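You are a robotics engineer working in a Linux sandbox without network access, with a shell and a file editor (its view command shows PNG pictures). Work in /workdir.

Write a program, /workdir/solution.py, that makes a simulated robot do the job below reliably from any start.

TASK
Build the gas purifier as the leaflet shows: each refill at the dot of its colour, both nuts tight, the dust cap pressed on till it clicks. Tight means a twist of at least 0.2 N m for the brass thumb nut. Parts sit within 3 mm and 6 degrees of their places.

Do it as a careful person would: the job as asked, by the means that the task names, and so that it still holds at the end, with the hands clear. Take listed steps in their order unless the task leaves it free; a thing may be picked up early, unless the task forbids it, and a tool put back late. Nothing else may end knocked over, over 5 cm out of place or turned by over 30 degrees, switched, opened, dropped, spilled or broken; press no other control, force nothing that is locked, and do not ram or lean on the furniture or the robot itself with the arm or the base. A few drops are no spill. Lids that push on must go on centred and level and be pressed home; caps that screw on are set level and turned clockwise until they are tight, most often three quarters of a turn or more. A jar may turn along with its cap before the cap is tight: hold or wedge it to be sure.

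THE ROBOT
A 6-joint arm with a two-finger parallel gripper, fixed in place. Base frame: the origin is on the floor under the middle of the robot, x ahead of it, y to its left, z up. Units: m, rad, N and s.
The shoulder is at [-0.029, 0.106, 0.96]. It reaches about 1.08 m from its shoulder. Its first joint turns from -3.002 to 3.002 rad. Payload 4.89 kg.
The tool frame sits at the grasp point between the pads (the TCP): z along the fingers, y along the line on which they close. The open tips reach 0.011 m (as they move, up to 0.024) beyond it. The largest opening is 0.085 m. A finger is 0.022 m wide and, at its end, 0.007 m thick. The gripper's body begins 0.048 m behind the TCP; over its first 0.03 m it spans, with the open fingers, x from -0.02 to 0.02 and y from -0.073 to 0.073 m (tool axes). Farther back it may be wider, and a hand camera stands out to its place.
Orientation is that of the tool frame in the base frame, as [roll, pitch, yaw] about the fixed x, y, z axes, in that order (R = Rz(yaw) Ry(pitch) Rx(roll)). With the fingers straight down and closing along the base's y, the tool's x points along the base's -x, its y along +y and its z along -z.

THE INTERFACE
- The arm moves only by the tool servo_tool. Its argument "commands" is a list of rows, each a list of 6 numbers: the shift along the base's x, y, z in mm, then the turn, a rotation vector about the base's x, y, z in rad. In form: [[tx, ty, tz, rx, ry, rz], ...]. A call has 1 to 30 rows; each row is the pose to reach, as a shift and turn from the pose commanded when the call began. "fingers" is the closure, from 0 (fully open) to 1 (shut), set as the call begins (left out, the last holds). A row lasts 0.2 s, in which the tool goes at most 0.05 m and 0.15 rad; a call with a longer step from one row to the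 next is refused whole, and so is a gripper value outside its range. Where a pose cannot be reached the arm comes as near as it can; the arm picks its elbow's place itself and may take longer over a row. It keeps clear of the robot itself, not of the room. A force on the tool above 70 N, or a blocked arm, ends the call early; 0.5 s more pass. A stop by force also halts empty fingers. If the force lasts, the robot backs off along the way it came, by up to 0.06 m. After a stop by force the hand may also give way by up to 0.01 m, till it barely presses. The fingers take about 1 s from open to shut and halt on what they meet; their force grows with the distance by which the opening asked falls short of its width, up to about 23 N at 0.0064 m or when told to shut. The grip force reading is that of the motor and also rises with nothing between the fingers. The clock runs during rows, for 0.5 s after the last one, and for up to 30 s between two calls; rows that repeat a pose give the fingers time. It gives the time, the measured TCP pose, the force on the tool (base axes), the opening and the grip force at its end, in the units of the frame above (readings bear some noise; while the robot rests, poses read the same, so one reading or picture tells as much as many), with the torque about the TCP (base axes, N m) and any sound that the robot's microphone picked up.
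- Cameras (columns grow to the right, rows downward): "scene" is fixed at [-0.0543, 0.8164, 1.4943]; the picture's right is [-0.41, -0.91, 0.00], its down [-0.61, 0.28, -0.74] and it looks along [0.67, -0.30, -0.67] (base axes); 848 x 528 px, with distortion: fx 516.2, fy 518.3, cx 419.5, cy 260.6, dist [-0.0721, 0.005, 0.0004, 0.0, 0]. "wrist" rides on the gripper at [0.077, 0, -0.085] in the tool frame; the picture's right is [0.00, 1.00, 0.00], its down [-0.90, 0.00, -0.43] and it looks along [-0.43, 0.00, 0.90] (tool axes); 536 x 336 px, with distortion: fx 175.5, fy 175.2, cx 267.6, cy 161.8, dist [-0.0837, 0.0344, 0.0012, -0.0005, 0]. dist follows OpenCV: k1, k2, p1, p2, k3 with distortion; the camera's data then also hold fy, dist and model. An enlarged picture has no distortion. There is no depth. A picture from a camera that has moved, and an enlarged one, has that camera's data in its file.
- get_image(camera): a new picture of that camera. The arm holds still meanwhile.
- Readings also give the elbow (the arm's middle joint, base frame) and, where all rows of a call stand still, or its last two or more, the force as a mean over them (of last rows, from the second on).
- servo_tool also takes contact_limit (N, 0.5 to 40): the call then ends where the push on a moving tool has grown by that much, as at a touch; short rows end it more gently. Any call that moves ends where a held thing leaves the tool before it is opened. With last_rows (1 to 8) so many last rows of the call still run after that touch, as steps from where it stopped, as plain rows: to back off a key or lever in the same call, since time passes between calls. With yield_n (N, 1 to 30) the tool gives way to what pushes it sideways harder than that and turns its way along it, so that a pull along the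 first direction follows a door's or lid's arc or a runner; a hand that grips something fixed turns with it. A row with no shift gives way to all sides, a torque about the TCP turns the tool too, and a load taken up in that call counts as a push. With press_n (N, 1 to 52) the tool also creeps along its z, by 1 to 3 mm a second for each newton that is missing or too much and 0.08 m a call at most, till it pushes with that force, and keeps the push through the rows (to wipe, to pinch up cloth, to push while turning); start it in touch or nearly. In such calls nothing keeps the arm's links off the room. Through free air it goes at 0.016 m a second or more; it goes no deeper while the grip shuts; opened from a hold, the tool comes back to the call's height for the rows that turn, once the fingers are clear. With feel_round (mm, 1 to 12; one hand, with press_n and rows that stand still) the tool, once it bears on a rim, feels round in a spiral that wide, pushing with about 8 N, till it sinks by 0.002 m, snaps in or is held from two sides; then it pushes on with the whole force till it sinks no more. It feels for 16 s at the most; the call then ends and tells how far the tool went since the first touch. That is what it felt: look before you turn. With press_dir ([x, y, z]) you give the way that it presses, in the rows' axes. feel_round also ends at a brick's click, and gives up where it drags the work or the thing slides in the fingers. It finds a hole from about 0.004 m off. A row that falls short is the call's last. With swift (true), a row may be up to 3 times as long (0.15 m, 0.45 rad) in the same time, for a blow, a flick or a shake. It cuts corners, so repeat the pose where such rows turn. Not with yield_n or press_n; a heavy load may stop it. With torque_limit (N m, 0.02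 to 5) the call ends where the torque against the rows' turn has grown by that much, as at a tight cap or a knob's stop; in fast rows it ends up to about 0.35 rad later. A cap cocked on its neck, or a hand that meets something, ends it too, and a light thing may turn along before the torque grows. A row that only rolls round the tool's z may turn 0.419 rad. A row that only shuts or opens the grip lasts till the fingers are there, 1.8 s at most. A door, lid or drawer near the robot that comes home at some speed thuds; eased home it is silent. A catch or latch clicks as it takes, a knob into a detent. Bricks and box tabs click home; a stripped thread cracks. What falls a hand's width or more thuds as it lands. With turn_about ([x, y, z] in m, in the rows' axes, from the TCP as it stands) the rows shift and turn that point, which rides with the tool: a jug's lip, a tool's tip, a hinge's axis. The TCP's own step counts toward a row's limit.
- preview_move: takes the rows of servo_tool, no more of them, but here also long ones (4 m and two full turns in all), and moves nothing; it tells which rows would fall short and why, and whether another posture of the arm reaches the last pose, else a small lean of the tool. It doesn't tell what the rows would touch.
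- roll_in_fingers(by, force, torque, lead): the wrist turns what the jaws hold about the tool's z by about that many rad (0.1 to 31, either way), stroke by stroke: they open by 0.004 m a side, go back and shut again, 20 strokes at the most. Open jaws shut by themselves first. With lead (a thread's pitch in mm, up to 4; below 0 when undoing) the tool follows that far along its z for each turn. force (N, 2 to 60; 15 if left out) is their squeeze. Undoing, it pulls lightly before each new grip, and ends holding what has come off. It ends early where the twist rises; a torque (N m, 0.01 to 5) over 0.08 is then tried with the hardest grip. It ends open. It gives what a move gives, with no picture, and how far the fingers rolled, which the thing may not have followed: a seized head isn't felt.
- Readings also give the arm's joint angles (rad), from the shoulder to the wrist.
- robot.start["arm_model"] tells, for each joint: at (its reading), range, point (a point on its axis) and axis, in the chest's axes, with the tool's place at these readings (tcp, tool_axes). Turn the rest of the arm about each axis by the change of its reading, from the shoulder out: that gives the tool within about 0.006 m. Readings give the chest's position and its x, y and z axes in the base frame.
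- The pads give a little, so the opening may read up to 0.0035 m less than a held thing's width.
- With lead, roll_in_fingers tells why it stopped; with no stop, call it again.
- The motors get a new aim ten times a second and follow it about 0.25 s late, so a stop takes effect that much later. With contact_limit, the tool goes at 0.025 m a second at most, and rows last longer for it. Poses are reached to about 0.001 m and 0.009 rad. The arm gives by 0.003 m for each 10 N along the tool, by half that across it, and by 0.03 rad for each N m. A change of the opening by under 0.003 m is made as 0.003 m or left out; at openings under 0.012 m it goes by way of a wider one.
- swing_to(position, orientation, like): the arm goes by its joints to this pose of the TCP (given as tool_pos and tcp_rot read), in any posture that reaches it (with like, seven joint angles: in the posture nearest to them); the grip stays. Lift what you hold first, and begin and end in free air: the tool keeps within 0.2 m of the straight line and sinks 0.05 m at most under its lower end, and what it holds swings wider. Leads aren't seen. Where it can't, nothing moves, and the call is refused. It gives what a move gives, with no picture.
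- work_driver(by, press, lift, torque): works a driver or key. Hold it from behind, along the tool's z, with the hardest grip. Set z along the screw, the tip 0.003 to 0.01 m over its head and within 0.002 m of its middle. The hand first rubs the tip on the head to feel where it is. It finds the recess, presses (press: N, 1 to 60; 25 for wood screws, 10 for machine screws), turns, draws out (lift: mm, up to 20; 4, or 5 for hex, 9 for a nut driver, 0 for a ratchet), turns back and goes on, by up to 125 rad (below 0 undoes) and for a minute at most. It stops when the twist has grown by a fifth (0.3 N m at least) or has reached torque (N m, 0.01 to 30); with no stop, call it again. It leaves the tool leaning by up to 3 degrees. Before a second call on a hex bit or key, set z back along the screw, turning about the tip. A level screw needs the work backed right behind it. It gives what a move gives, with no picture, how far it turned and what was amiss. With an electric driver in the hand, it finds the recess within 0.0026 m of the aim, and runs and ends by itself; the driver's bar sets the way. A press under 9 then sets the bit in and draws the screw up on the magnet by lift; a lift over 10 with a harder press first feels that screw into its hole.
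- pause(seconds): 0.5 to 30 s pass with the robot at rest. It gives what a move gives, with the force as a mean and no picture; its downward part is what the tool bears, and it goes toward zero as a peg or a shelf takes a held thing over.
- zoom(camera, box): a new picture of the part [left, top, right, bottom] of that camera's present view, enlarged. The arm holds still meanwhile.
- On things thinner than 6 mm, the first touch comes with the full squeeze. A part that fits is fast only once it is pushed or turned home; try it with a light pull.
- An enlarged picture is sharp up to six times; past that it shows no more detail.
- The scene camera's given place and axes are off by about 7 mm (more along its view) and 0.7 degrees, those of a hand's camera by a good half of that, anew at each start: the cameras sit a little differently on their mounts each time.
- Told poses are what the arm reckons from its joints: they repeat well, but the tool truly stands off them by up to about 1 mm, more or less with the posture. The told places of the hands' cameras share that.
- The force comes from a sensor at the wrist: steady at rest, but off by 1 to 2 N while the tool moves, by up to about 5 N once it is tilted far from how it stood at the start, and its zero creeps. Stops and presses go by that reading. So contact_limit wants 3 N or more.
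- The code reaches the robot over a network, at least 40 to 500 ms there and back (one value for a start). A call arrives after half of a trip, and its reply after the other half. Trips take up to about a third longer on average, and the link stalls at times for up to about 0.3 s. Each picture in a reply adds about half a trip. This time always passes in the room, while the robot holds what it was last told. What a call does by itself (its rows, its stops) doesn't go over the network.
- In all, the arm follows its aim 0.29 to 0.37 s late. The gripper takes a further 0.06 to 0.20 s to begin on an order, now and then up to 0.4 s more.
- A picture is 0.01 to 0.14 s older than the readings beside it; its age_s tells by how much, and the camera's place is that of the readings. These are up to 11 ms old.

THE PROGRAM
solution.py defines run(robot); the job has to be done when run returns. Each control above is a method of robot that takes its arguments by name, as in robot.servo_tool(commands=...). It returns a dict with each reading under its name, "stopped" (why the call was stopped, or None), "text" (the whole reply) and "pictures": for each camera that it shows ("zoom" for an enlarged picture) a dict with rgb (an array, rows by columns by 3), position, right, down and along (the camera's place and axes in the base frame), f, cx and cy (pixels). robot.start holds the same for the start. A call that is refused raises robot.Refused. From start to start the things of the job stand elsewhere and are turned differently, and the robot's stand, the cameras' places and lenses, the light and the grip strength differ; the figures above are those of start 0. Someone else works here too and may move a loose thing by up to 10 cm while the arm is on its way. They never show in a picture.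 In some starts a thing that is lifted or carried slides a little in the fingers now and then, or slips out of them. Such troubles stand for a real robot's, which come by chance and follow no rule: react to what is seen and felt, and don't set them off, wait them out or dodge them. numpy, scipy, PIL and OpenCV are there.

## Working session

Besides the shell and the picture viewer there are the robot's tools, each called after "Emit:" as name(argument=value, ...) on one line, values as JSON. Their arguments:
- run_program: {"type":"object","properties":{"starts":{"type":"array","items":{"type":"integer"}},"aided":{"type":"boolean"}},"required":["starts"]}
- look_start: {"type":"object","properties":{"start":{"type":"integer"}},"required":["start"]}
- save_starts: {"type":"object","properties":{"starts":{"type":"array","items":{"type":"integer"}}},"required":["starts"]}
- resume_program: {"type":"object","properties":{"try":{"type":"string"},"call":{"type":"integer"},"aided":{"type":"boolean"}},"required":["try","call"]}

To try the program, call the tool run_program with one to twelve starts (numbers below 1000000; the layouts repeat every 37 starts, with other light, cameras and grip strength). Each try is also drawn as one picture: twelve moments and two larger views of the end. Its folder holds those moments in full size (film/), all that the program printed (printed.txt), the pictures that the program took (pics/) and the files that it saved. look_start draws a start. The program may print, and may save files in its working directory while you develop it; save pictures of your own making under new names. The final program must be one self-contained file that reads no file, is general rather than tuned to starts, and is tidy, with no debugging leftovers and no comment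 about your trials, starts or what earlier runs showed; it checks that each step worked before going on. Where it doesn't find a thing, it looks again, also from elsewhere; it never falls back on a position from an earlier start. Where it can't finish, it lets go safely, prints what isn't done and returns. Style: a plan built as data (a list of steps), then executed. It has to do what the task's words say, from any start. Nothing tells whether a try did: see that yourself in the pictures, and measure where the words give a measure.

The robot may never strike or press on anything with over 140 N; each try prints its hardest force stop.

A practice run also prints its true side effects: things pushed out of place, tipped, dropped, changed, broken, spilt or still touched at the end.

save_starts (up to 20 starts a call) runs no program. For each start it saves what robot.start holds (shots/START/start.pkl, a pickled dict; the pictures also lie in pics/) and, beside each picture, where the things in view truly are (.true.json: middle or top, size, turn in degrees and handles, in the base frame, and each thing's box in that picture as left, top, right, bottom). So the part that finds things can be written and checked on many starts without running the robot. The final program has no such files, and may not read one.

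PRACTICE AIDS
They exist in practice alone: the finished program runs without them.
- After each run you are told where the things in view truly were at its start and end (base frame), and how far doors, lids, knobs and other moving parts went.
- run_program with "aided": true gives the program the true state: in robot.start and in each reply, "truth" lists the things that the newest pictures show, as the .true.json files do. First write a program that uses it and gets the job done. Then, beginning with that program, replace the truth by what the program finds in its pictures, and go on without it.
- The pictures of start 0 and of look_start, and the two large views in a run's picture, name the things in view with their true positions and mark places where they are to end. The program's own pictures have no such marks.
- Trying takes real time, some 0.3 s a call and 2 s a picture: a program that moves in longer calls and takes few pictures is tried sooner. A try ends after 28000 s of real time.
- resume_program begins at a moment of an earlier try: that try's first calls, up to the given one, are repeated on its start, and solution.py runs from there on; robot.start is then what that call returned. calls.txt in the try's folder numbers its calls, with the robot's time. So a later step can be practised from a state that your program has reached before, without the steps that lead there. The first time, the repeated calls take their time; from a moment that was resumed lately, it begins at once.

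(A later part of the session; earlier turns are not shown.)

```bash
cd /workdir && cat src/10_geometry.py src/20_things.py src/30_arm.py
```

```text
"""Builds the gas purifier in the order of its leaflet.

The job is a list of steps (PLAN). For each step the part is found with the cameras, gripped,
measured in the fingers, set in place by sight and touch, and checked there.
"""
from dataclasses import dataclass, field
from functools import cached_property, lru_cache

import cv2
import numpy as np
from scipy import ndimage
from scipy.spatial import KDTree
from scipy.spatial.transform import Rotation

MM = 0.001
DEG = np.pi / 180
X, Y, Z = np.eye(3)


class Trouble(Exception):
    """An action did not go as it should."""


# ---------------------------------------------------------------------------------------------
# Geometry
# ---------------------------------------------------------------------------------------------

def norm(v):
    return np.sqrt((v * v).sum(-1))


def unit(v):
    return v / (norm(v)[..., None] + 1e-12)


def wrap(angle):
    return (angle + np.pi) % (2 * np.pi) - np.pi


def heading(angle):
    return np.array([np.cos(angle), np.sin(angle), 0.0])


def bearing(v):
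    return np.arctan2(v[1], v[0])


def angle_between(a, b):
    return np.arctan2(norm(np.cross(a, b)), a @ b)


def turn(vector):
    return cv2.Rodrigues(np.asarray(vector, float))[0]


def turn_vector(matrix):
    return Rotation.from_matrix(matrix).as_rotvec()


def swing(a, b):
    """The least turn that takes the direction a to b."""
    axis = np.cross(a, b)
    if norm(axis) < 1e-9:
        axis = np.cross(a, X if abs(a[0]) < 0.9 else Y)
    return turn(unit(axis) * angle_between(a, b))


def frame(origin=(0, 0, 0), axes=np.eye(3)):
    pose = np.eye(4)
    pose[:3, :3], pose[:3, 3] = axes, origin
    return pose


def axes_from(x, z):
    x = unit(x - z * (x @ z))
    return np.stack([x, np.cross(z, x), z], 1)


def inverse(pose):
    return frame(-pose[:3, 3] @ pose[:3, :3], pose[:3, :3].T)


def apply(pose, points):
    return np.asarray(points) @ pose[:3, :3].T + pose[:3, 3]


def shifted(pose, by):
    return frame(pose[:3, 3] + by, pose[:3, :3])


def turned(pose, rotation, about):
    return frame(about + rotation @ (pose[:3, 3] - about), rotation @ pose[:3, :3])


def circle(centre, radius, count=None):
    """Points and tangents of a circle about the z axis."""
    angle = np.linspace(0, 2 * np.pi, count or int(np.clip(radius / (0.3 * MM), 16, 60)), False)
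    cos, sin = np.cos(angle), np.sin(angle)
    return centre + radius * np.stack([cos, sin, 0 * cos], 1), np.stack([-sin, cos, 0 * cos], 1)


def line(start, end):
    """Points and tangents of a straight line."""
    count = int(np.clip(norm(end - start) / (2 * MM), 2, 40))
    points = start + ((np.arange(count) + 0.5) / count)[:, None] * (end - start)
    return points, np.tile(unit(end - start), (count, 1))


def slab(start, step, half):
    """Where the rays start + t * step enter and leave the range from -half to half."""
    step = np.where(np.abs(step) < 1e-9, 1e-9, step)
    a, b = (-half - start) / step, (half - start) / step
    return np.minimum(a, b), np.maximum(a, b)


class Box:
    """A box, given by its ranges in mm, turned about its middle."""

    def __init__(self, x, y, z, rotation=(0, 0, 0)):
        ranges = np.array([x, y, z]) * MM
        self.pose = frame(ranges.mean(1), turn(rotation))
        self.half = np.abs(ranges[:, 1] - ranges[:, 0]) / 2
        self.back = inverse(self.pose)
        self.corners = apply(self.pose, (np.indices((2, 2, 2)).reshape(3, 8).T * 2 - 1) * self.half)

    def distance(self, points):
        out = np.abs(apply(self.back, points)) - self.half
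        return norm(np.maximum(out, 0)) + np.minimum(out.max(-1), 0)

    def blocks(self, points, eye, margin):
        start = apply(self.back, points)
        enter, leave = slab(start, apply(self.back, eye) - start, self.half + margin)
        return np.minimum(leave.min(-1), 1) > np.maximum(enter.max(-1), 0)

    def edges(self, eye):
        return [line(self.corners[a], self.corners[a | bit])
                for a in range(8) for bit in (1, 2, 4) if not a & bit]

    def skin(self, spacing):
        grids = [np.linspace(-h, h, int(np.ceil(2 * h / spacing)) + 1) for h in self.half]
        points = np.stack(np.meshgrid(*grids), -1).reshape(-1, 3)
        return apply(self.pose, points[np.isclose(np.abs(points), self.half).any(1)])


class Tube:
    """An upright cylinder, with a bore or without; sizes in mm."""

    def __init__(self, radius, z, at=(0, 0), bore=0):
        self.radius, self.bore = radius * MM, bore * MM
        self.middle = np.array([*at, (z[0] + z[1]) / 2]) * MM
        self.half = (z[1] - z[0]) / 2 * MM
        self.corners = np.concatenate([circle(self.middle + s * self.half * Z, self.radius, 16)[0]
                                       for s in (-1, 1)])

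    def distance(self, points):
        local = points - self.middle
        out = np.stack([norm(local[..., :2]) - self.radius, np.abs(local[..., 2]) - self.half], -1)
        return norm(np.maximum(out, 0)) + np.minimum(out.max(-1), 0)

    def blocks(self, points, eye, margin):
        start, step = points - self.middle, eye - points
        speed = (step[:, :2] ** 2).sum(1) + 1e-12
        nearest = -(start[:, :2] * step[:, :2]).sum(1) / speed
        miss = norm(start[:, :2] + nearest[:, None] * step[:, :2])

        def within(radius):
            width = np.sqrt(np.maximum(radius ** 2 - miss ** 2, 0) / speed)
            return nearest - width, nearest + width

        enter, leave = slab(start[:, 2], step[:, 2], self.half + margin)
        near, far = within(self.radius + margin)
        enter, leave = np.maximum(np.maximum(enter, near), 0), np.minimum(np.minimum(leave, far), 1)
        near, far = within(max(self.bore - margin, 0) if self.bore else 0)
        return (leave > enter) & ((enter < near) | (leave > far))

    def edges(self, eye):
        ends = [self.middle - self.half * Z, self.middle + self.half * Z]
        found = [circle(end, r) for end in ends for r in (self.radius, self.bore) if r]
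        level = (eye - self.middle) * [1, 1, 0]
        if norm(level) > 1.05 * self.radius:
            for side in (-1, 1):
                angle = bearing(level) + side * np.arccos(self.radius / norm(level))
                found.append(line(*(end + self.radius * heading(angle) for end in ends)))
        return found

    def skin(self, spacing):
        heights = np.linspace(-self.half, self.half, int(np.ceil(2 * self.half / spacing)) + 1)
        count = int(2 * np.pi * self.radius / spacing) + 6
        return np.concatenate([circle(self.middle + z * Z, self.radius, count)[0] for z in heights])



# ---------------------------------------------------------------------------------------------
# The things on the bench
# ---------------------------------------------------------------------------------------------

def ramp(value, low, high):
    return np.clip((value - low) / (high - low), 0, 1)


def hue(angle, spread, weakest, strongest=9):
    """A rule that rates a pixel by the angle and the strength of its redness and blueness."""
    def rule(light, red, blue):
        off, strength = np.abs(wrap(np.arctan2(blue, red) - angle * DEG)) / DEG, np.hypot(red, blue)
        return (ramp(off, 1.3 * spread, 0.7 * spread) * ramp(strength, 0.7 * weakest, 1.3 * weakest)
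                * ramp(strength, 1.15 * strongest, 0.85 * strongest))
    return rule


BLUE, GREEN, TEAL, RED = hue(122, 22, 0.35), hue(215, 20, 0.33), hue(170, 18, 0.35), hue(-6, 18, 0.35)
BRONZE, BRASS, YELLOW = hue(-45, 28, 0.09, 0.42), hue(-70, 16, 0.36, 0.92), hue(-82, 12, 0.82)


def black_tint(light, red, blue):
    return ramp(light, -0.8, -1.15) * ramp(np.hypot(red, blue - 0.07), 0.25, 0.12)


def glass_tint(light, red, blue):
    return ramp(-red - 0.55 * blue, 0.025, 0.075) * ramp(np.hypot(red, blue), 0.3, 0.2)


def steel_tint(light, red, blue):
    return ramp(light, -0.8, -0.4) * ramp(blue, 0.015, 0.045) * ramp(np.hypot(red, blue), 0.2, 0.13)




@dataclass(frozen=True)
class Hold:
    """How a part is gripped from above, in mm and degrees."""
    width: float
    pinch: float            # the height on its axis that lies between the pads
    bite: float             # how far the fingertips reach past that
    tilt: float             # how far the hand may lean


@dataclass(eq=False)
class Kind:
    """A sort of thing. Its frame has the origin under its middle and z upward, as it is built in."""
    name: str
    solids: list
    hold: Hold = None
    tint: object = None
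    body: tuple = None      # radius and range of the cylinder that bears the tint, in mm
    skirt: float = 0        # how far the thing goes on below that cylinder, in mm
    drawn: list = None
    marks: list = ()
    channels: np.ndarray = field(default_factory=lambda: np.eye(3) / np.sqrt(3))
    clear: bool = False
    either_end: bool = False
    round: bool = True
    squashed: "Kind" = None     # what a soft thing looks like in the shut fingers

    @cached_property
    def corners(self):
        return np.concatenate([solid.corners for solid in self.solids])

    @cached_property
    def middle(self):
        return (self.corners.min(0) + self.corners.max(0)) / 2

    @cached_property
    def extent(self):
        return norm(self.corners - self.middle).max()

    @cached_property
    def height(self):
        return self.corners[:, 2].max()

    @cached_property
    def axis(self):
        return Z if self.round else X

    @cached_property
    def centre(self):
        """The middle of the tinted body."""
        return self.middle + (np.mean(self.body[1:]) * MM - self.middle @ self.axis) * self.axis

    @cached_property
    def skin(self):
        return np.concatenate([solid.skin(5 * MM) for solid in self.solids])

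    def distance(self, points):
        return np.min([solid.distance(points) for solid in self.solids], 0)

    def edges(self, eye):
        solids = self.solids if self.drawn is None else self.drawn
        return [edge for solid in solids for edge in solid.edges(eye)] + list(self.marks)


@dataclass(eq=False)
class Thing:
    kind: Kind
    pose: np.ndarray
    built_in: bool = False

    @property
    def middle(self):
        return apply(self.pose, self.kind.middle)

    @property
    def corners(self):
        return apply(self.pose, self.kind.corners)

    def near_line(self, other, eye):
        ray = unit(other.middle - eye)
        return norm(np.cross(self.middle - eye, ray)) < self.kind.extent + other.kind.extent


def rim(x, y, z, radius):
    return circle(np.array([x, y, z]) * MM, radius * MM, 40)


PLATE, BOSS_TOP, SPIGOT_TOP, STUD_TOP = 26, 40, 61, 175
COLUMNS, ROW, PORT = (-60, 0, 60), 34, (92, 2)
DOTS = np.array([(x, 0, PLATE) for x in COLUMNS]) * MM
POSTS = [solid for x in (-108, 108)
         for solid in (Tube(6, (PLATE, 146), (x, ROW)), Tube(3, (146, STUD_TOP), (x, ROW)))]
BOSSES = [solid for x in COLUMNS for solid in (Tube(13.7, (PLATE, BOSS_TOP - 2), (x, ROW)),
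                                               Tube(4, (BOSS_TOP - 2, SPIGOT_TOP), (x, ROW)))]
BASE = Kind("base", [Box((-124, 124), (-12, 74), (0, PLATE)), Tube(6, (PLATE, 42), PORT),
                     Box((-141, -124), (24, 38), (5, 19)), *POSTS, *BOSSES],
            drawn=[], marks=[rim(x, 0, PLATE, 6.75) for x in COLUMNS], round=False)

CAP = Kind("dust cap", [Tube(7.5, (0, 15))], Hold(15, 10, 5, 15), YELLOW, (7.5, 0, 16))
OVAL = Kind("squashed ring", [Tube(20, (0, 4.5), bore=14.5)], Hold(19, 2.5, 2.5, 0), drawn=[],
            marks=[tuple(part * [1, 0.48, 1] for part in rim(0, 0, 5, radius)) for radius in (20, 14.5)])
RING = Kind("seal ring", [Tube(20, (0, 5), bore=14.5)], Hold(40, 2.5, 6.5, 0), RED, (20, 0, 5),
            either_end=True, squashed=OVAL)
FRIT = Kind("frit", [Tube(12, (0, 9), bore=4.6)], Hold(24, 5, 3.5, 5), BRONZE, (12, 0, 9), either_end=True)
REFILLS = [Kind(f"{colour} refill", [Tube(12, (0, 14)), Tube(12, (14, 71))], Hold(24, 60, 10, 15), tint, (12, 14, 72), 14)
           for colour, tint in (("blue", BLUE), ("green", GREEN), ("black", black_tint))]
SLEEVE = Kind("sleeve", [Tube(18, (0, 103), bore=15)], Hold(36, 91, 10, 15), glass_tint, (18, 0, 103),
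              channels=np.array([(0.4, 0.4, 0.4), (-2.2, 3.4, -1.2)]).T, clear=True, either_end=True)
HEAD = Kind("sleeve head", [Tube(14, (0, 8)), Tube(18, (8, 20)), Tube(3, (20, 27))], Hold(36, 14, 4, 5),
            steel_tint, (18, 8, 20), 3, drawn=[Tube(18, (8, 20))])
BAR = Kind("clamp bar", [Box((-122, 122), (-15, 15), (0, 12))], Hold(30, 6, 4, 0), TEAL, (15, -122, 122),
           marks=[rim(x, 0, 12, 3.5 if abs(x) > 100 else 5) for x in (-108, *COLUMNS, 108)], round=False)
NUT = Kind("thumb nut", [Tube(6, (0, 4)), Tube(14, (4, 14), bore=3.3)], Hold(28, 9, 4, 0), BRASS, (14, 4, 14),
           drawn=[Tube(14, (4, 14), bore=3.3)])

# ---------------------------------------------------------------------------------------------
# The arm and the hand
# ---------------------------------------------------------------------------------------------

FULL_OPENING = 85 * MM
ROW_SHIFT, ROW_TURN, ROW_ROLL = 48 * MM, 0.145, 0.4
LINK_RADIUS = 48 * MM
FINGERS_AND_PALM = 11


def fingertip(opening):
    """How far the fingertips reach beyond the TCP."""
    return np.sqrt((57.15 * MM) ** 2 - (opening / 2 - 5.2 * MM) ** 2) - 32.4 * MM


def link(start, end, half_width):
    """A finger's link between two (y, z) points, in mm."""
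    start, end = np.array(start), np.array(end)
    (y, z), half = (start + end) / 2, norm(end - start) / 2 + 4
    return Box((-half_width, half_width), (y - half, y + half), (z - 6, z + 6),
               bearing(end - start) * X)


@lru_cache(None)
def hand_solids(opening_mm):
    """The hand in the tool frame: fingers and palm first, then the body and the camera."""
    half, tip = opening_mm / 2, fingertip(opening_mm * MM) / MM
    knuckle_y, knuckle_z = (np.interp(opening_mm, (0, 38, 85), v)
                            for v in ((57, 62, 63.5), (-65, -75, -89)))
    solids = []
    for s in (-1, 1):
        solids += [Box((-11, 11), (s * half, s * (half + 7)), (tip - 38, tip)),
                   Box((-8, 8), (s * (half + 7), s * (half + 13.5)), (tip - 45, tip - 6)),
                   link((s * (half + 7.5), tip - 44), (s * (half + 26), tip - 50), 14),
                   link((s * (half + 26), tip - 50), (s * knuckle_y, knuckle_z), 14),
                   link((s * 12.7, -79), (s * (half + 7.5), tip - 44), 19)]
    return solids + [Box((-15, 15), (-42, 42), (-103, -50)),
                     Tube(38, (-190, -103)),
                     Box((-55, -31), (-15, 15), (-123, -85)),
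                     Box((34, 74), (-6, 6), (-121, -110), -25 * DEG * Y),
                     Box((68, 94), (-14, 14), (-114, -87), -25 * DEG * Y)]


@lru_cache(None)
def hand_corners(opening_mm):
    return np.concatenate([solid.corners for solid in hand_solids(opening_mm)])


class Linkage:
    """The arm's inverse kinematics, in the elbow-up posture in which it starts."""

    def __init__(self, start):
        model = start["arm_model"]
        point, across = np.array(model["point"]), np.array(model["axis"][1])

        def gap(a, b):
            return norm(np.cross(b - a, across))

        self.root = point[0] + start["chest position"]
        self.upper, self.fore = gap(point[1], point[3]), gap(point[3], point[4])
        self.offset, self.wrist = (point[5] - point[0]) @ across, abs((point[6] - point[5]) @ model["axis"][5])
        self.hand = abs((model["tcp"] - point[5]) @ model["axis"][6])
        self.roll_limit = model["range"][6][1] - 0.1

    def solve(self, tool):
        """(first joint, last joint, points along the arm), or None where the pose is out of reach."""
        x, z = tool[:3, 0], tool[:3, 2]
        centre = tool[:3, 3] - self.hand * z - self.root
        if norm(centre[:2]) < 0.27:
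            return None
        first = bearing(centre) - np.arcsin(self.offset / norm(centre[:2]))
        out, across = heading(first), heading(first + np.pi / 2)
        if abs(z @ across) > 0.9:
            return None
        pivot = unit(np.cross(z, across))
        wrist = centre - self.wrist * pivot - self.offset * across
        span = norm(wrist)
        last = np.arctan2(-x @ np.cross(z, pivot), -x @ pivot)
        if not 0.25 < span < self.upper + self.fore - 12 * MM or abs(last) > self.roll_limit:
            return None
        lean = np.arctan2(wrist @ out, wrist[2]) - np.arccos(
            (self.upper ** 2 + span ** 2 - self.fore ** 2) / (2 * self.upper * span))
        elbow = self.upper * (np.sin(lean) * out + np.cos(lean) * Z)
        knee = wrist + self.offset * across
        bones = [(elbow, wrist), (wrist - 0.02 * across, knee), (knee - 0.02 * pivot, centre),
                 (centre - 0.02 * z, centre + 0.03 * z)]
        points = [np.linspace(a, b, int(norm(b - a) / 0.025) + 2) for a, b in bones]
        return first, last, np.concatenate(points) + self.root

    def blend(self, start, end):
        """The straight way between two poses, as a function; the wrist keeps within its range."""
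        leans = [swing(-Z, pose[:3, 2]) for pose in (start, end)]
        spins = [bearing(lean.T @ pose[:3, 0]) for lean, pose in zip(leans, (start, end))]
        spin = wrap(spins[1] - spins[0])
        a, b = self.solve(start), self.solve(end)
        if a and b:
            spin += 2 * np.pi * np.round((b[0] - a[0] - b[1] + a[1] - spin) / (2 * np.pi))
        lean_a, lean_b = (turn_vector(lean) for lean in leans)

        def at(s):
            axes = turn(lean_a + s * (lean_b - lean_a)) @ axes_from(heading(spins[0] + s * spin), -Z)
            return frame(start[:3, 3] + s * (end[:3, 3] - start[:3, 3]), axes)

        return at, norm(end[:3, 3] - start[:3, 3]), np.hypot(spin, norm(lean_b - lean_a)) * 1.05

    def rows(self, way, shift=ROW_SHIFT, rotation=ROW_TURN):
        """Poses along a list of waypoints, a row's length apart at most."""
        poses = []
        for start, end in zip(way, way[1:]):
            at, length, angle = self.blend(start, end)
            count = int(np.ceil(max(length / shift, angle / rotation) - 1e-6))
            poses += [at(k / count) for k in range(1, count + 1)]
        return poses or way[-1:]


class Arm:
    """Moves the robot and keeps its latest readings."""

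    def __init__(self, robot):
        self.robot = robot
        self.linkage = Linkage(robot.start)
        self.sounds = []
        self.read(robot.start)

    def read(self, reply):
        self.reply = reply
        self.tool = frame(reply["tool_pos"], Rotation.from_euler("xyz", reply["tcp_rot"]).as_matrix())
        self.opening = reply["opening"]
        self.force, self.torque = np.array(reply["contact_force"]), np.array(reply["torque"])
        self.sounds += [text for text in reply["text"].splitlines() if text.startswith("heard")]
        if "heard" in reply["text"]: log("heard", self.sounds[-1])
        return reply["stopped"]

    def run_rows(self, poses, opening=None, **options):
        """Goes through the poses; returns why it stopped early, or None."""
        if opening is not None:
            options["fingers"] = float(np.clip(1 - opening / FULL_OPENING, 0, 1))
        origin = self.tool
        for first in range(0, len(poses), 30):
            batch = poses[first:first + 30]
            commands = [[*((pose - origin)[:3, 3] / MM).tolist(),
                         *turn_vector(pose[:3, :3] @ origin[:3, :3].T).tolist()] for pose in batch]
            stopped = self.read(self.robot.servo_tool(commands=commands, **options))
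            if stopped:
                return stopped
            origin = batch[-1]
        return None

    def move(self, *way, shift=ROW_SHIFT, rest=1, **options):
        poses = self.linkage.rows([self.tool, *way], shift)
        return self.run_rows(poses + poses[-1:] * rest, **options)

    def roll(self, angle, step=ROW_ROLL, **options):
        """Turns the hand about its own axis."""
        count = int(np.ceil(abs(angle) / step))
        poses = [self.tool @ frame(axes=turn(angle * k / count * Z)) for k in range(1, count + 1)]
        return self.run_rows(poses + poses[-1:], **options)

    def set_fingers(self, opening):
        return self.run_rows([self.tool], opening)
```

```bash
cd /workdir && cat src/40_views.py src/45_fitting.py src/50_planning.py
```

```text
# ---------------------------------------------------------------------------------------------
# Pictures
# ---------------------------------------------------------------------------------------------

def camera_pose(picture):
    return frame(picture["position"], np.stack([picture[k] for k in ("right", "down", "along")], 1))


def pick_pixels(image, pixels):
    flat = np.ascontiguousarray(pixels.reshape(-1, 2), np.float32)
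    rows = -(-len(flat) // 256)
    grid = np.resize(flat, (rows, 256, 2))
    values = cv2.remap(image, grid, None, cv2.INTER_LINEAR, borderMode=cv2.BORDER_REPLICATE)
    return values.reshape(rows * 256, -1)[:len(flat)].reshape(*pixels.shape[:-1], *image.shape[2:])


class View:
    """A picture without distortion, with the robot's pose at that time."""

    def __init__(self, camera, picture, tool, opening):
        self.camera, self.rgb, self.tool = camera, picture["rgb"], tool
        self.told, self.f = camera_pose(picture), picture["f"]
        self.centre = np.array([picture["cx"], picture["cy"]])
        self.size = np.array(self.rgb.shape[1::-1])
        self.hand = hand_solids(round(opening / MM))
        self.tints = {}

    @property
    def pose(self):
        return self.told @ self.camera.pose

    @property
    def eye(self):
        return self.pose[:3, 3]

    def project(self, points):
        local = apply(inverse(self.pose), points)
        return self.centre + self.f * local[..., :2] / np.maximum(local[..., 2:], 1e-3)

    def rays(self, pixels):
        flat = (pixels - self.centre) / self.f
        return np.concatenate([flat, np.ones_like(flat[..., :1])], -1) @ self.pose[:3, :3].T

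    def inside(self, pixels, border=1):
        return ((pixels >= border) & (pixels < self.size - 1 - border)).all(-1)

    def scale(self, point):
        """Pixels for each metre at that point."""
        return self.f / max(apply(inverse(self.pose), point)[2], 0.05)

    @cached_property
    def logs(self):
        return np.log(cv2.GaussianBlur(self.rgb.astype(np.float32), (0, 0), 0.8) + 12)

    @cached_property
    def colours(self):
        """Lightness, redness and blueness, as logarithms and against the bench top."""
        red, green, blue = cv2.split(self.logs - self.camera.white.astype(np.float32))
        return green, red - green, blue - green

    def tint(self, rule):
        if rule not in self.tints:
            self.tints[rule] = rule(*self.colours).astype(np.float16)
        return self.tints[rule].astype(np.float32)

    @cached_property
    def clear(self):
        """1 where the fingers do not hide the bench."""
        mask = np.ones(self.rgb.shape[:2], np.uint8)
        for solid in self.hand[:FINGERS_AND_PALM]:
            corners = apply(self.tool, solid.corners)
            corners = corners[apply(inverse(self.pose), corners)[:, 2] > 5 * MM]
            if len(corners) > 2:
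                hull = cv2.convexHull(np.clip(self.project(corners), -9999, 9999).astype(np.int32))
                cv2.fillConvexPoly(mask, hull, 0)
        return cv2.erode(mask, np.ones((9, 9), np.uint8))

    def shows(self, pixels):
        column, row = np.moveaxis(np.clip(pixels, 0, self.size - 1).astype(int), -1, 0)
        return self.inside(pixels) & (self.clear[row, column] > 0)


class Camera:
    """One of the two cameras. Its pose is how it truly sits against the place that it is told at."""

    def __init__(self, arm, name):
        self.arm, self.name, self.lens = arm, name, arm.robot.start["pictures"][name]
        self.mount, self.size = camera_pose(self.lens), np.array(self.lens["rgb"].shape[1::-1])
        if name == "wrist":
            self.mount = inverse(arm.tool) @ self.mount
        self.pose = np.eye(4)
        self.balance(self.lens["rgb"])

    def balance(self, *pictures):
        """Takes the bright part of these pictures, which is the bench top, for white."""
        pixels = np.concatenate([rgb[::3, ::3].reshape(-1, 3) for rgb in pictures])
        self.white = np.log(np.median(pixels[pixels[:, 1] >= np.percentile(pixels[:, 1], 70)], 0) + 12.0)

    def shoot(self, points):
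        """An enlarged picture that takes in the points."""
        told = self.arm.tool @ self.mount if self.name == "wrist" else self.mount
        local = apply(inverse(told @ self.pose), points)
        flat = local[:, :2] / np.maximum(local[:, 2:], 0.3 * norm(local)[:, None])
        square = np.minimum((flat ** 2).sum(1, keepdims=True), 2)
        flat *= 1 + self.lens["dist"][0] * square + self.lens["dist"][1] * square ** 2
        pixels = np.clip(flat * self.lens["f"] + [self.lens["cx"], self.lens["cy"]], 0, self.size)
        low, high = pixels.min(0), pixels.max(0)
        return self.crop((low + high) / 2 / self.size, ((high - low) / self.size).max())

    def crop(self, middle, share):
        """An enlarged picture of that share of the field's width."""
        half = self.size * np.clip(share, 1 / 6, 0.98) / 2
        middle = np.clip(middle * self.size, half, self.size - half)
        box = np.rint(np.r_[middle - half, middle + half]).astype(int).tolist()
        return View(self, self.arm.robot.zoom(camera=self.name, box=box)["pictures"]["zoom"],
                    self.arm.tool, self.arm.opening)

    def tool_for(self, eye, side, tilt):
        """The tool's pose with the hand's camera at the eye and on that side, the fingers tilted away from it."""
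        axes = axes_from(heading(side), -np.sin(tilt) * heading(side) - np.cos(tilt) * Z)
        return frame(eye - axes @ self.mount[:3, 3], axes)

# ---------------------------------------------------------------------------------------------
# Fitting a thing's edges to pictures
# ---------------------------------------------------------------------------------------------

@dataclass
class Edges:
    """Points on a thing's edges, and where a picture shows them."""
    view: View
    thing: Thing
    points: np.ndarray
    normals: np.ndarray
    pixels: np.ndarray
    weights: np.ndarray

    def misses(self):
        shown = self.view.project(apply(self.thing.pose, self.points))
        return ((shown - self.pixels) * self.normals).sum(1)


def open_edges(view, thing, others):
    """The points and tangents of the thing's edges that nothing hides in this view."""
    eye = apply(inverse(thing.pose), view.eye)
    points, tangents = (np.concatenate(part) for part in zip(*thing.kind.edges(eye)))
    keep = view.inside(view.project(apply(thing.pose, points)), 4)
    blockers = [(thing.pose, thing.kind.solids, -0.15 * MM),
                (view.tool, view.hand[:FINGERS_AND_PALM], 1.5 * MM)]
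    blockers += [(other.pose, other.kind.solids, 0.3 * MM) for other in others
                 if other is not thing and not other.kind.clear and other.near_line(thing, view.eye)]
    for pose, solids, margin in blockers:
        local, local_eye = apply(inverse(pose) @ thing.pose, points), apply(inverse(pose), view.eye)
        for solid in solids:
            keep &= ~solid.blocks(local, local_eye, margin)
    return points[keep], tangents[keep]


def find_edges(view, thing, reach, others=()):
    """Looks across each edge of the thing, as far as the reach, for the step in the picture."""
    points, tangents = open_edges(view, thing, others)
    if len(points) < 4:
        return None
    pixels = view.project(apply(thing.pose, points))
    along = unit(view.project(apply(thing.pose, points + 0.1 * MM * tangents)) - pixels)
    normals = along[:, ::-1] * [1, -1]
    span = int(np.clip(reach * view.scale(thing.middle), 2, 40))
    steps = np.arange(-span - 2, span + 3.0)
    grid = (pixels[:, None, None] + steps[:, None, None] * normals[:, None, None]
            + np.arange(-3, 3.1, 1.5)[:, None] * along[:, None, None])
    profile = pick_pixels(view.logs, grid).mean(2) @ thing.kind.channels
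    slope = norm(profile[:, 2:] - profile[:, :-2])
    inner, offsets = slope[:, 1:-1], steps[2:-2]
    peaks = (inner >= slope[:, :-2]) & (inner >= slope[:, 2:])
    best = np.argmax(peaks * np.minimum(inner, 0.25) * np.exp(-(offsets / span) ** 2), 1)
    row = np.arange(len(best))
    before, top, after = (slope[row, best + k] for k in range(3))
    offset = offsets[best] + np.clip((after - before) / (2 * (2 * top - before - after) + 1e-9), -1, 1)
    return Edges(view, thing, points, normals, pixels + offset[:, None] * normals,
                 peaks[row, best] * ramp(top, 0.02, 0.12))


@dataclass
class Freedom:
    """How a pose may change in a fit: the spread of three shifts and of three turns about a point."""
    owner: object
    spread: tuple
    about: np.ndarray
    shift_axes: np.ndarray = field(default_factory=lambda: np.eye(3))
    turn_axes: np.ndarray = field(default_factory=lambda: np.eye(3))

    def __post_init__(self):
        self.first, self.free = self.owner.pose, np.flatnonzero(self.spread)

    def set(self, values):
        change = np.zeros(6)
        change[self.free] = values * np.take(self.spread, self.free)
        self.owner.pose = shifted(turned(self.first, turn(self.turn_axes @ change[3:]), self.about),
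                                  self.shift_axes @ change[:3])


def solve(misses, freedoms, values, weigh, rounds=3):
    """Weighted least squares over the freedoms; their spreads hold what the data leave open."""
    cuts = np.cumsum([len(freedom.free) for freedom in freedoms])[:-1]

    def at(trial):
        for freedom, part in zip(freedoms, np.split(trial, cuts)):
            freedom.set(part)
        return misses()

    for _ in range(rounds):
        miss = at(values)
        slopes = np.stack([(at(values + step) - miss) / 1e-3 for step in 1e-3 * np.eye(len(values))], 1)
        weighted = slopes.T * weigh(miss)
        values = values - np.linalg.solve(weighted @ slopes + np.eye(len(values)), weighted @ miss + values)
    at(values)
    return values


def fit(views, things, freedoms, reach, others=()):
    """Lays the things' edges on the pictures; returns the share of them that the pictures bear out."""
    values = np.zeros(sum(len(freedom.free) for freedom in freedoms))
    share = 0.0
    for span in (reach, reach, max(reach / 2, 0.8 * MM), max(reach / 4, 0.7 * MM), 0.6 * MM):
        found = [find_edges(view, thing, span, others) for view in views for thing in things]
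        found = [edges for edges in found if edges]
        if not found:
            return 0.0
        weights = np.concatenate([edges.weights for edges in found])
        scales = np.concatenate([np.full(len(e.weights), e.view.scale(e.thing.middle)) for e in found])
        loose = np.maximum(0.4 * span * scales, 0.7)

        def misses():
            return np.concatenate([edges.misses() for edges in found])

        values = solve(misses, freedoms, values,
                       lambda miss: 0.3 * weights / (1 + (miss / loose) ** 2) ** 2 / loose ** 2)
        share = float(np.mean(weights * (np.abs(misses()) < np.maximum(0.35 * MM * scales, 1.0))))
    return share



# ---------------------------------------------------------------------------------------------
# Choosing grips and ways
# ---------------------------------------------------------------------------------------------

FIELD_CORNER, FIELD_CELL = np.array([-87, -105, -222]) * MM, 3 * MM
PLAY = 5 * MM               # between each open finger and the part
AMPLE = 16 * MM             # more room than this is no better
CARRY_HEIGHT = 0.19         # above the bench top


@lru_cache(None)
def hand_field(opening_mm):
    points = FIELD_CORNER + FIELD_CELL * np.moveaxis(np.indices((74, 71, 94)), 0, -1)
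    return np.min([solid.distance(points) for solid in hand_solids(opening_mm)], 0).astype(np.float32)


def hand_distance(opening, points):
    """The distance of points in the tool frame from the hand; exact up to 0.03 m."""
    cells = (points.reshape(-1, 3) - FIELD_CORNER) / FIELD_CELL
    field_ = hand_field(2 * round(opening / MM / 2))
    return ndimage.map_coordinates(field_, cells.T, order=1, mode="nearest").reshape(points.shape[:-1])


def open_width(kind):
    return kind.hold.width * MM + 2 * PLAY


def top_grip(kind, tilt):
    """The tool's pose in the part's frame, coming from its top."""
    hold = kind.hold
    axes = turn(tilt * DEG * Y) @ axes_from(X, -Z)
    return frame(hold.pinch * MM * Z - (fingertip(hold.width * MM) - hold.bite * MM) * axes[:, 2], axes)


def side_grip(kind, tilt, pinch, bite):
    """The tool's pose in the part's frame, with the pads' leading corners past its axis by the bite."""
    axes = turn(tilt * DEG * Y) @ axes_from(X, -Z)
    inward = np.sign(axes[0, 2]) * X
    corner = np.array([11 * MM * np.sign(np.round(axes[:, 0] @ inward, 3)), 0, fingertip(kind.hold.width * MM)])
    return frame(pinch * Z + bite * inward - axes @ corner, axes)


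def top_grips(kind, most):
    """Grips from the part's top that lean by so many degrees at most, each with its cost."""
    return [(top_grip(kind, tilt), (tilt / 12) ** 2) for tilt in np.arange(-most, most + 1, 5)]


def side_grips(kind, tilts):
    """Grips across the part's side, each with its cost."""
    deepest, length = min(kind.hold.width / 2 - 2.5, 12) * MM, (kind.body[2] - kind.body[1]) * MM
    return [(side_grip(kind, side * tilt, kind.centre[2] + along * length, share * deepest),
             abs(tilt - tilts[0]) / 15 + 4 * abs(along) + 4 * (1 - share))
            for tilt in tilts for side in (-1, 1) for along in (0, 0.2, -0.2) for share in (1, 0.55)]


def spins(kind, pose):
    """The poses that look the same as this one."""
    ends = [pose]
    if kind.either_end:
        ends.append(pose @ frame(kind.height * Z, turn(np.pi * X)))
    if not kind.round:
        return [end @ frame(axes=turn(angle * Z)) for end in ends for angle in (0, np.pi)]
    steep = abs(pose[2, 2]) > 0.85
    first = 0 if steep else bearing(pose[2, :3])
    angles = np.arange(0, 360, 10 if steep else 180) * DEG
    return [end @ frame(axes=turn((first + angle) * Z)) for end in ends for angle in angles]


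@dataclass
class Carry:
    """One grip on a part, from where it is taken to where it is let go."""
    taken: np.ndarray
    grip: np.ndarray
    left: np.ndarray
    cost: float


class Bench:
    """What stands on the bench, and which poses and ways that leaves free."""

    def __init__(self, linkage, top):
        self.linkage, self.top = linkage, top
        self.things = []
        self.clutter = self.boards = self.bare = np.zeros((0, 3))

    def add(self, thing):
        """Takes the thing in, and with it the points that were seen on it."""
        def apart(points, gap):
            return points[thing.kind.distance(apply(inverse(thing.pose), points)) > gap]

        self.things.append(thing)
        self.clutter, self.boards = apart(self.clutter, 13 * MM), apart(self.boards, 0)

    def obstacles(self, but=None):
        skins = [apply(thing.pose, thing.kind.skin) for thing in self.things if thing is not but]
        return np.concatenate([self.clutter, self.boards, *skins])

    def free_spots(self, part):
        """A few bare places within easy reach, the roomiest and nearest to the part first."""
        obstacles, spots, found = self.obstacles(part), self.bare, []
        gaps = KDTree(obstacles[obstacles[:, 2] > self.top + 1.5 * BOARD, :2]).query(spots[:, :2])[0]
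        costs = (np.maximum(0.1 - gaps, 0) + 0.08 * norm(spots - part.middle)
                 + np.maximum(np.abs(norm((spots - self.linkage.root)[:, :2]) - 0.65) - 0.15, 0))
        for spot in spots[np.argsort(costs)]:
            if len(found) < 4 and all(norm(spot - other) > 0.08 for other in found):
                found.append(spot)
        return found

    def room(self, tools, opening, obstacles, beneath=0.3 * MM):
        """The least room that hand and arm have in these poses; what lies farther beneath them is no matter."""
        hand = np.concatenate([apply(tool, hand_corners(round(opening / MM))) for tool in tools])
        low, high = hand.min(0) - [30 * MM, 30 * MM, beneath], hand.max(0) + 30 * MM
        postures = [self.linkage.solve(tool) for tool in tools]
        if low[2] < self.top or not all(postures):
            return -1.0
        near = obstacles[((obstacles > low) & (obstacles < high)).all(1)]
        gaps = hand_distance(opening, np.stack([apply(inverse(tool), near) for tool in tools]))
        arm = np.concatenate([posture[2] for posture in postures])
        tall = obstacles[obstacles[:, 2] > arm[:, 2].min() - LINK_RADIUS - 30 * MM][::3]
        reach = min(arm[:, 2].min() - self.top, norm(arm[:, None] - tall).min(initial=1))
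        return min(gaps.min(initial=1), reach - LINK_RADIUS)

    def strain(self, tool, opening, obstacles, rise):
        """How awkward it is to come to this pose and to leave it, along the fingers and upward."""
        if tool[2, 2] > -0.45 or not self.linkage.solve(tool):
            return np.inf
        tools = [tool @ frame(-back * MM * Z) for back in (0, 15, 35, 60)]
        tools += [shifted(tool, up * Z) for up in np.arange(20 * MM, rise, 25 * MM)]
        room = self.room(tools, opening, obstacles)
        if room < 1.5 * MM:
            return np.inf
        return 10 * max(1 - room / AMPLE, 0) ** 2 + 0.1 * self.linkage.solve(tool)[1] ** 2

    def best_carry(self, part, grips, places, liking=lambda tool: 0):
        """The least awkward of the grips with which the part can be taken and left at one of the places."""
        opening, obstacles, best = open_width(part.kind), self.obstacles(part), None

        def easiest(poses, grip, extra):
            costs = [self.strain(pose @ grip, opening, obstacles, self.top + CARRY_HEIGHT - pose[2, 3])
                     + extra(pose @ grip) for pose in poses]
            return poses[np.argmin(costs)], min(costs)

        for grip, cost in sorted(grips, key=lambda pair: pair[1]):
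            if best and cost >= best.cost:
                break
            if hand_distance(opening, apply(inverse(grip), part.kind.skin)).min() < 2 * MM:
                continue
            taken, taking = easiest(spins(part.kind, part.pose), grip, lambda tool: 0)
            if cost + taking < (best.cost if best else np.inf):
                left, leaving = easiest(places, grip, liking)
                if cost + taking + leaving < (best.cost if best else np.inf):
                    best = Carry(taken, grip, left, cost + taking + leaving)
        return best

    def route(self, start, end, opening, load=None, grip=None):
        """Waypoints up, across and down, as low as leaves room; the load rides in the grip."""
        obstacles = self.obstacles(load)

        def lifted(tool, height):
            points = apply(tool, hand_corners(round(opening / MM)))
            if load:
                points = np.concatenate([points, apply(tool @ inverse(grip), load.kind.corners)])
            return shifted(tool, max(self.top + height - points[:, 2].min(), 0) * Z)

        def free(way):
            for tool in self.linkage.rows(way, 25 * MM, 0.2):
                if self.room([tool], opening, obstacles, 10 * MM) < 10 * MM:
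                    return False
                if load and load.kind.distance(apply(grip @ inverse(tool), obstacles)).min() < 10 * MM:
                    return False
            return True

        for height in CARRY_HEIGHT + np.array([0, 0.04, 0.08, 0.13]):
            a, b = lifted(start, height), lifted(end, height)
            middle = self.linkage.blend(a, b)[0](0.5)
            outward = unit((middle[:3, 3] - self.linkage.root) * [1, 1, 0])
            for way in [a, b], *([a, shifted(middle, by * outward), b] for by in (-0.08, -0.18, 0.12)):
                if free(way):
                    return way + [end]
        raise Trouble("there is no free way for the arm")
```

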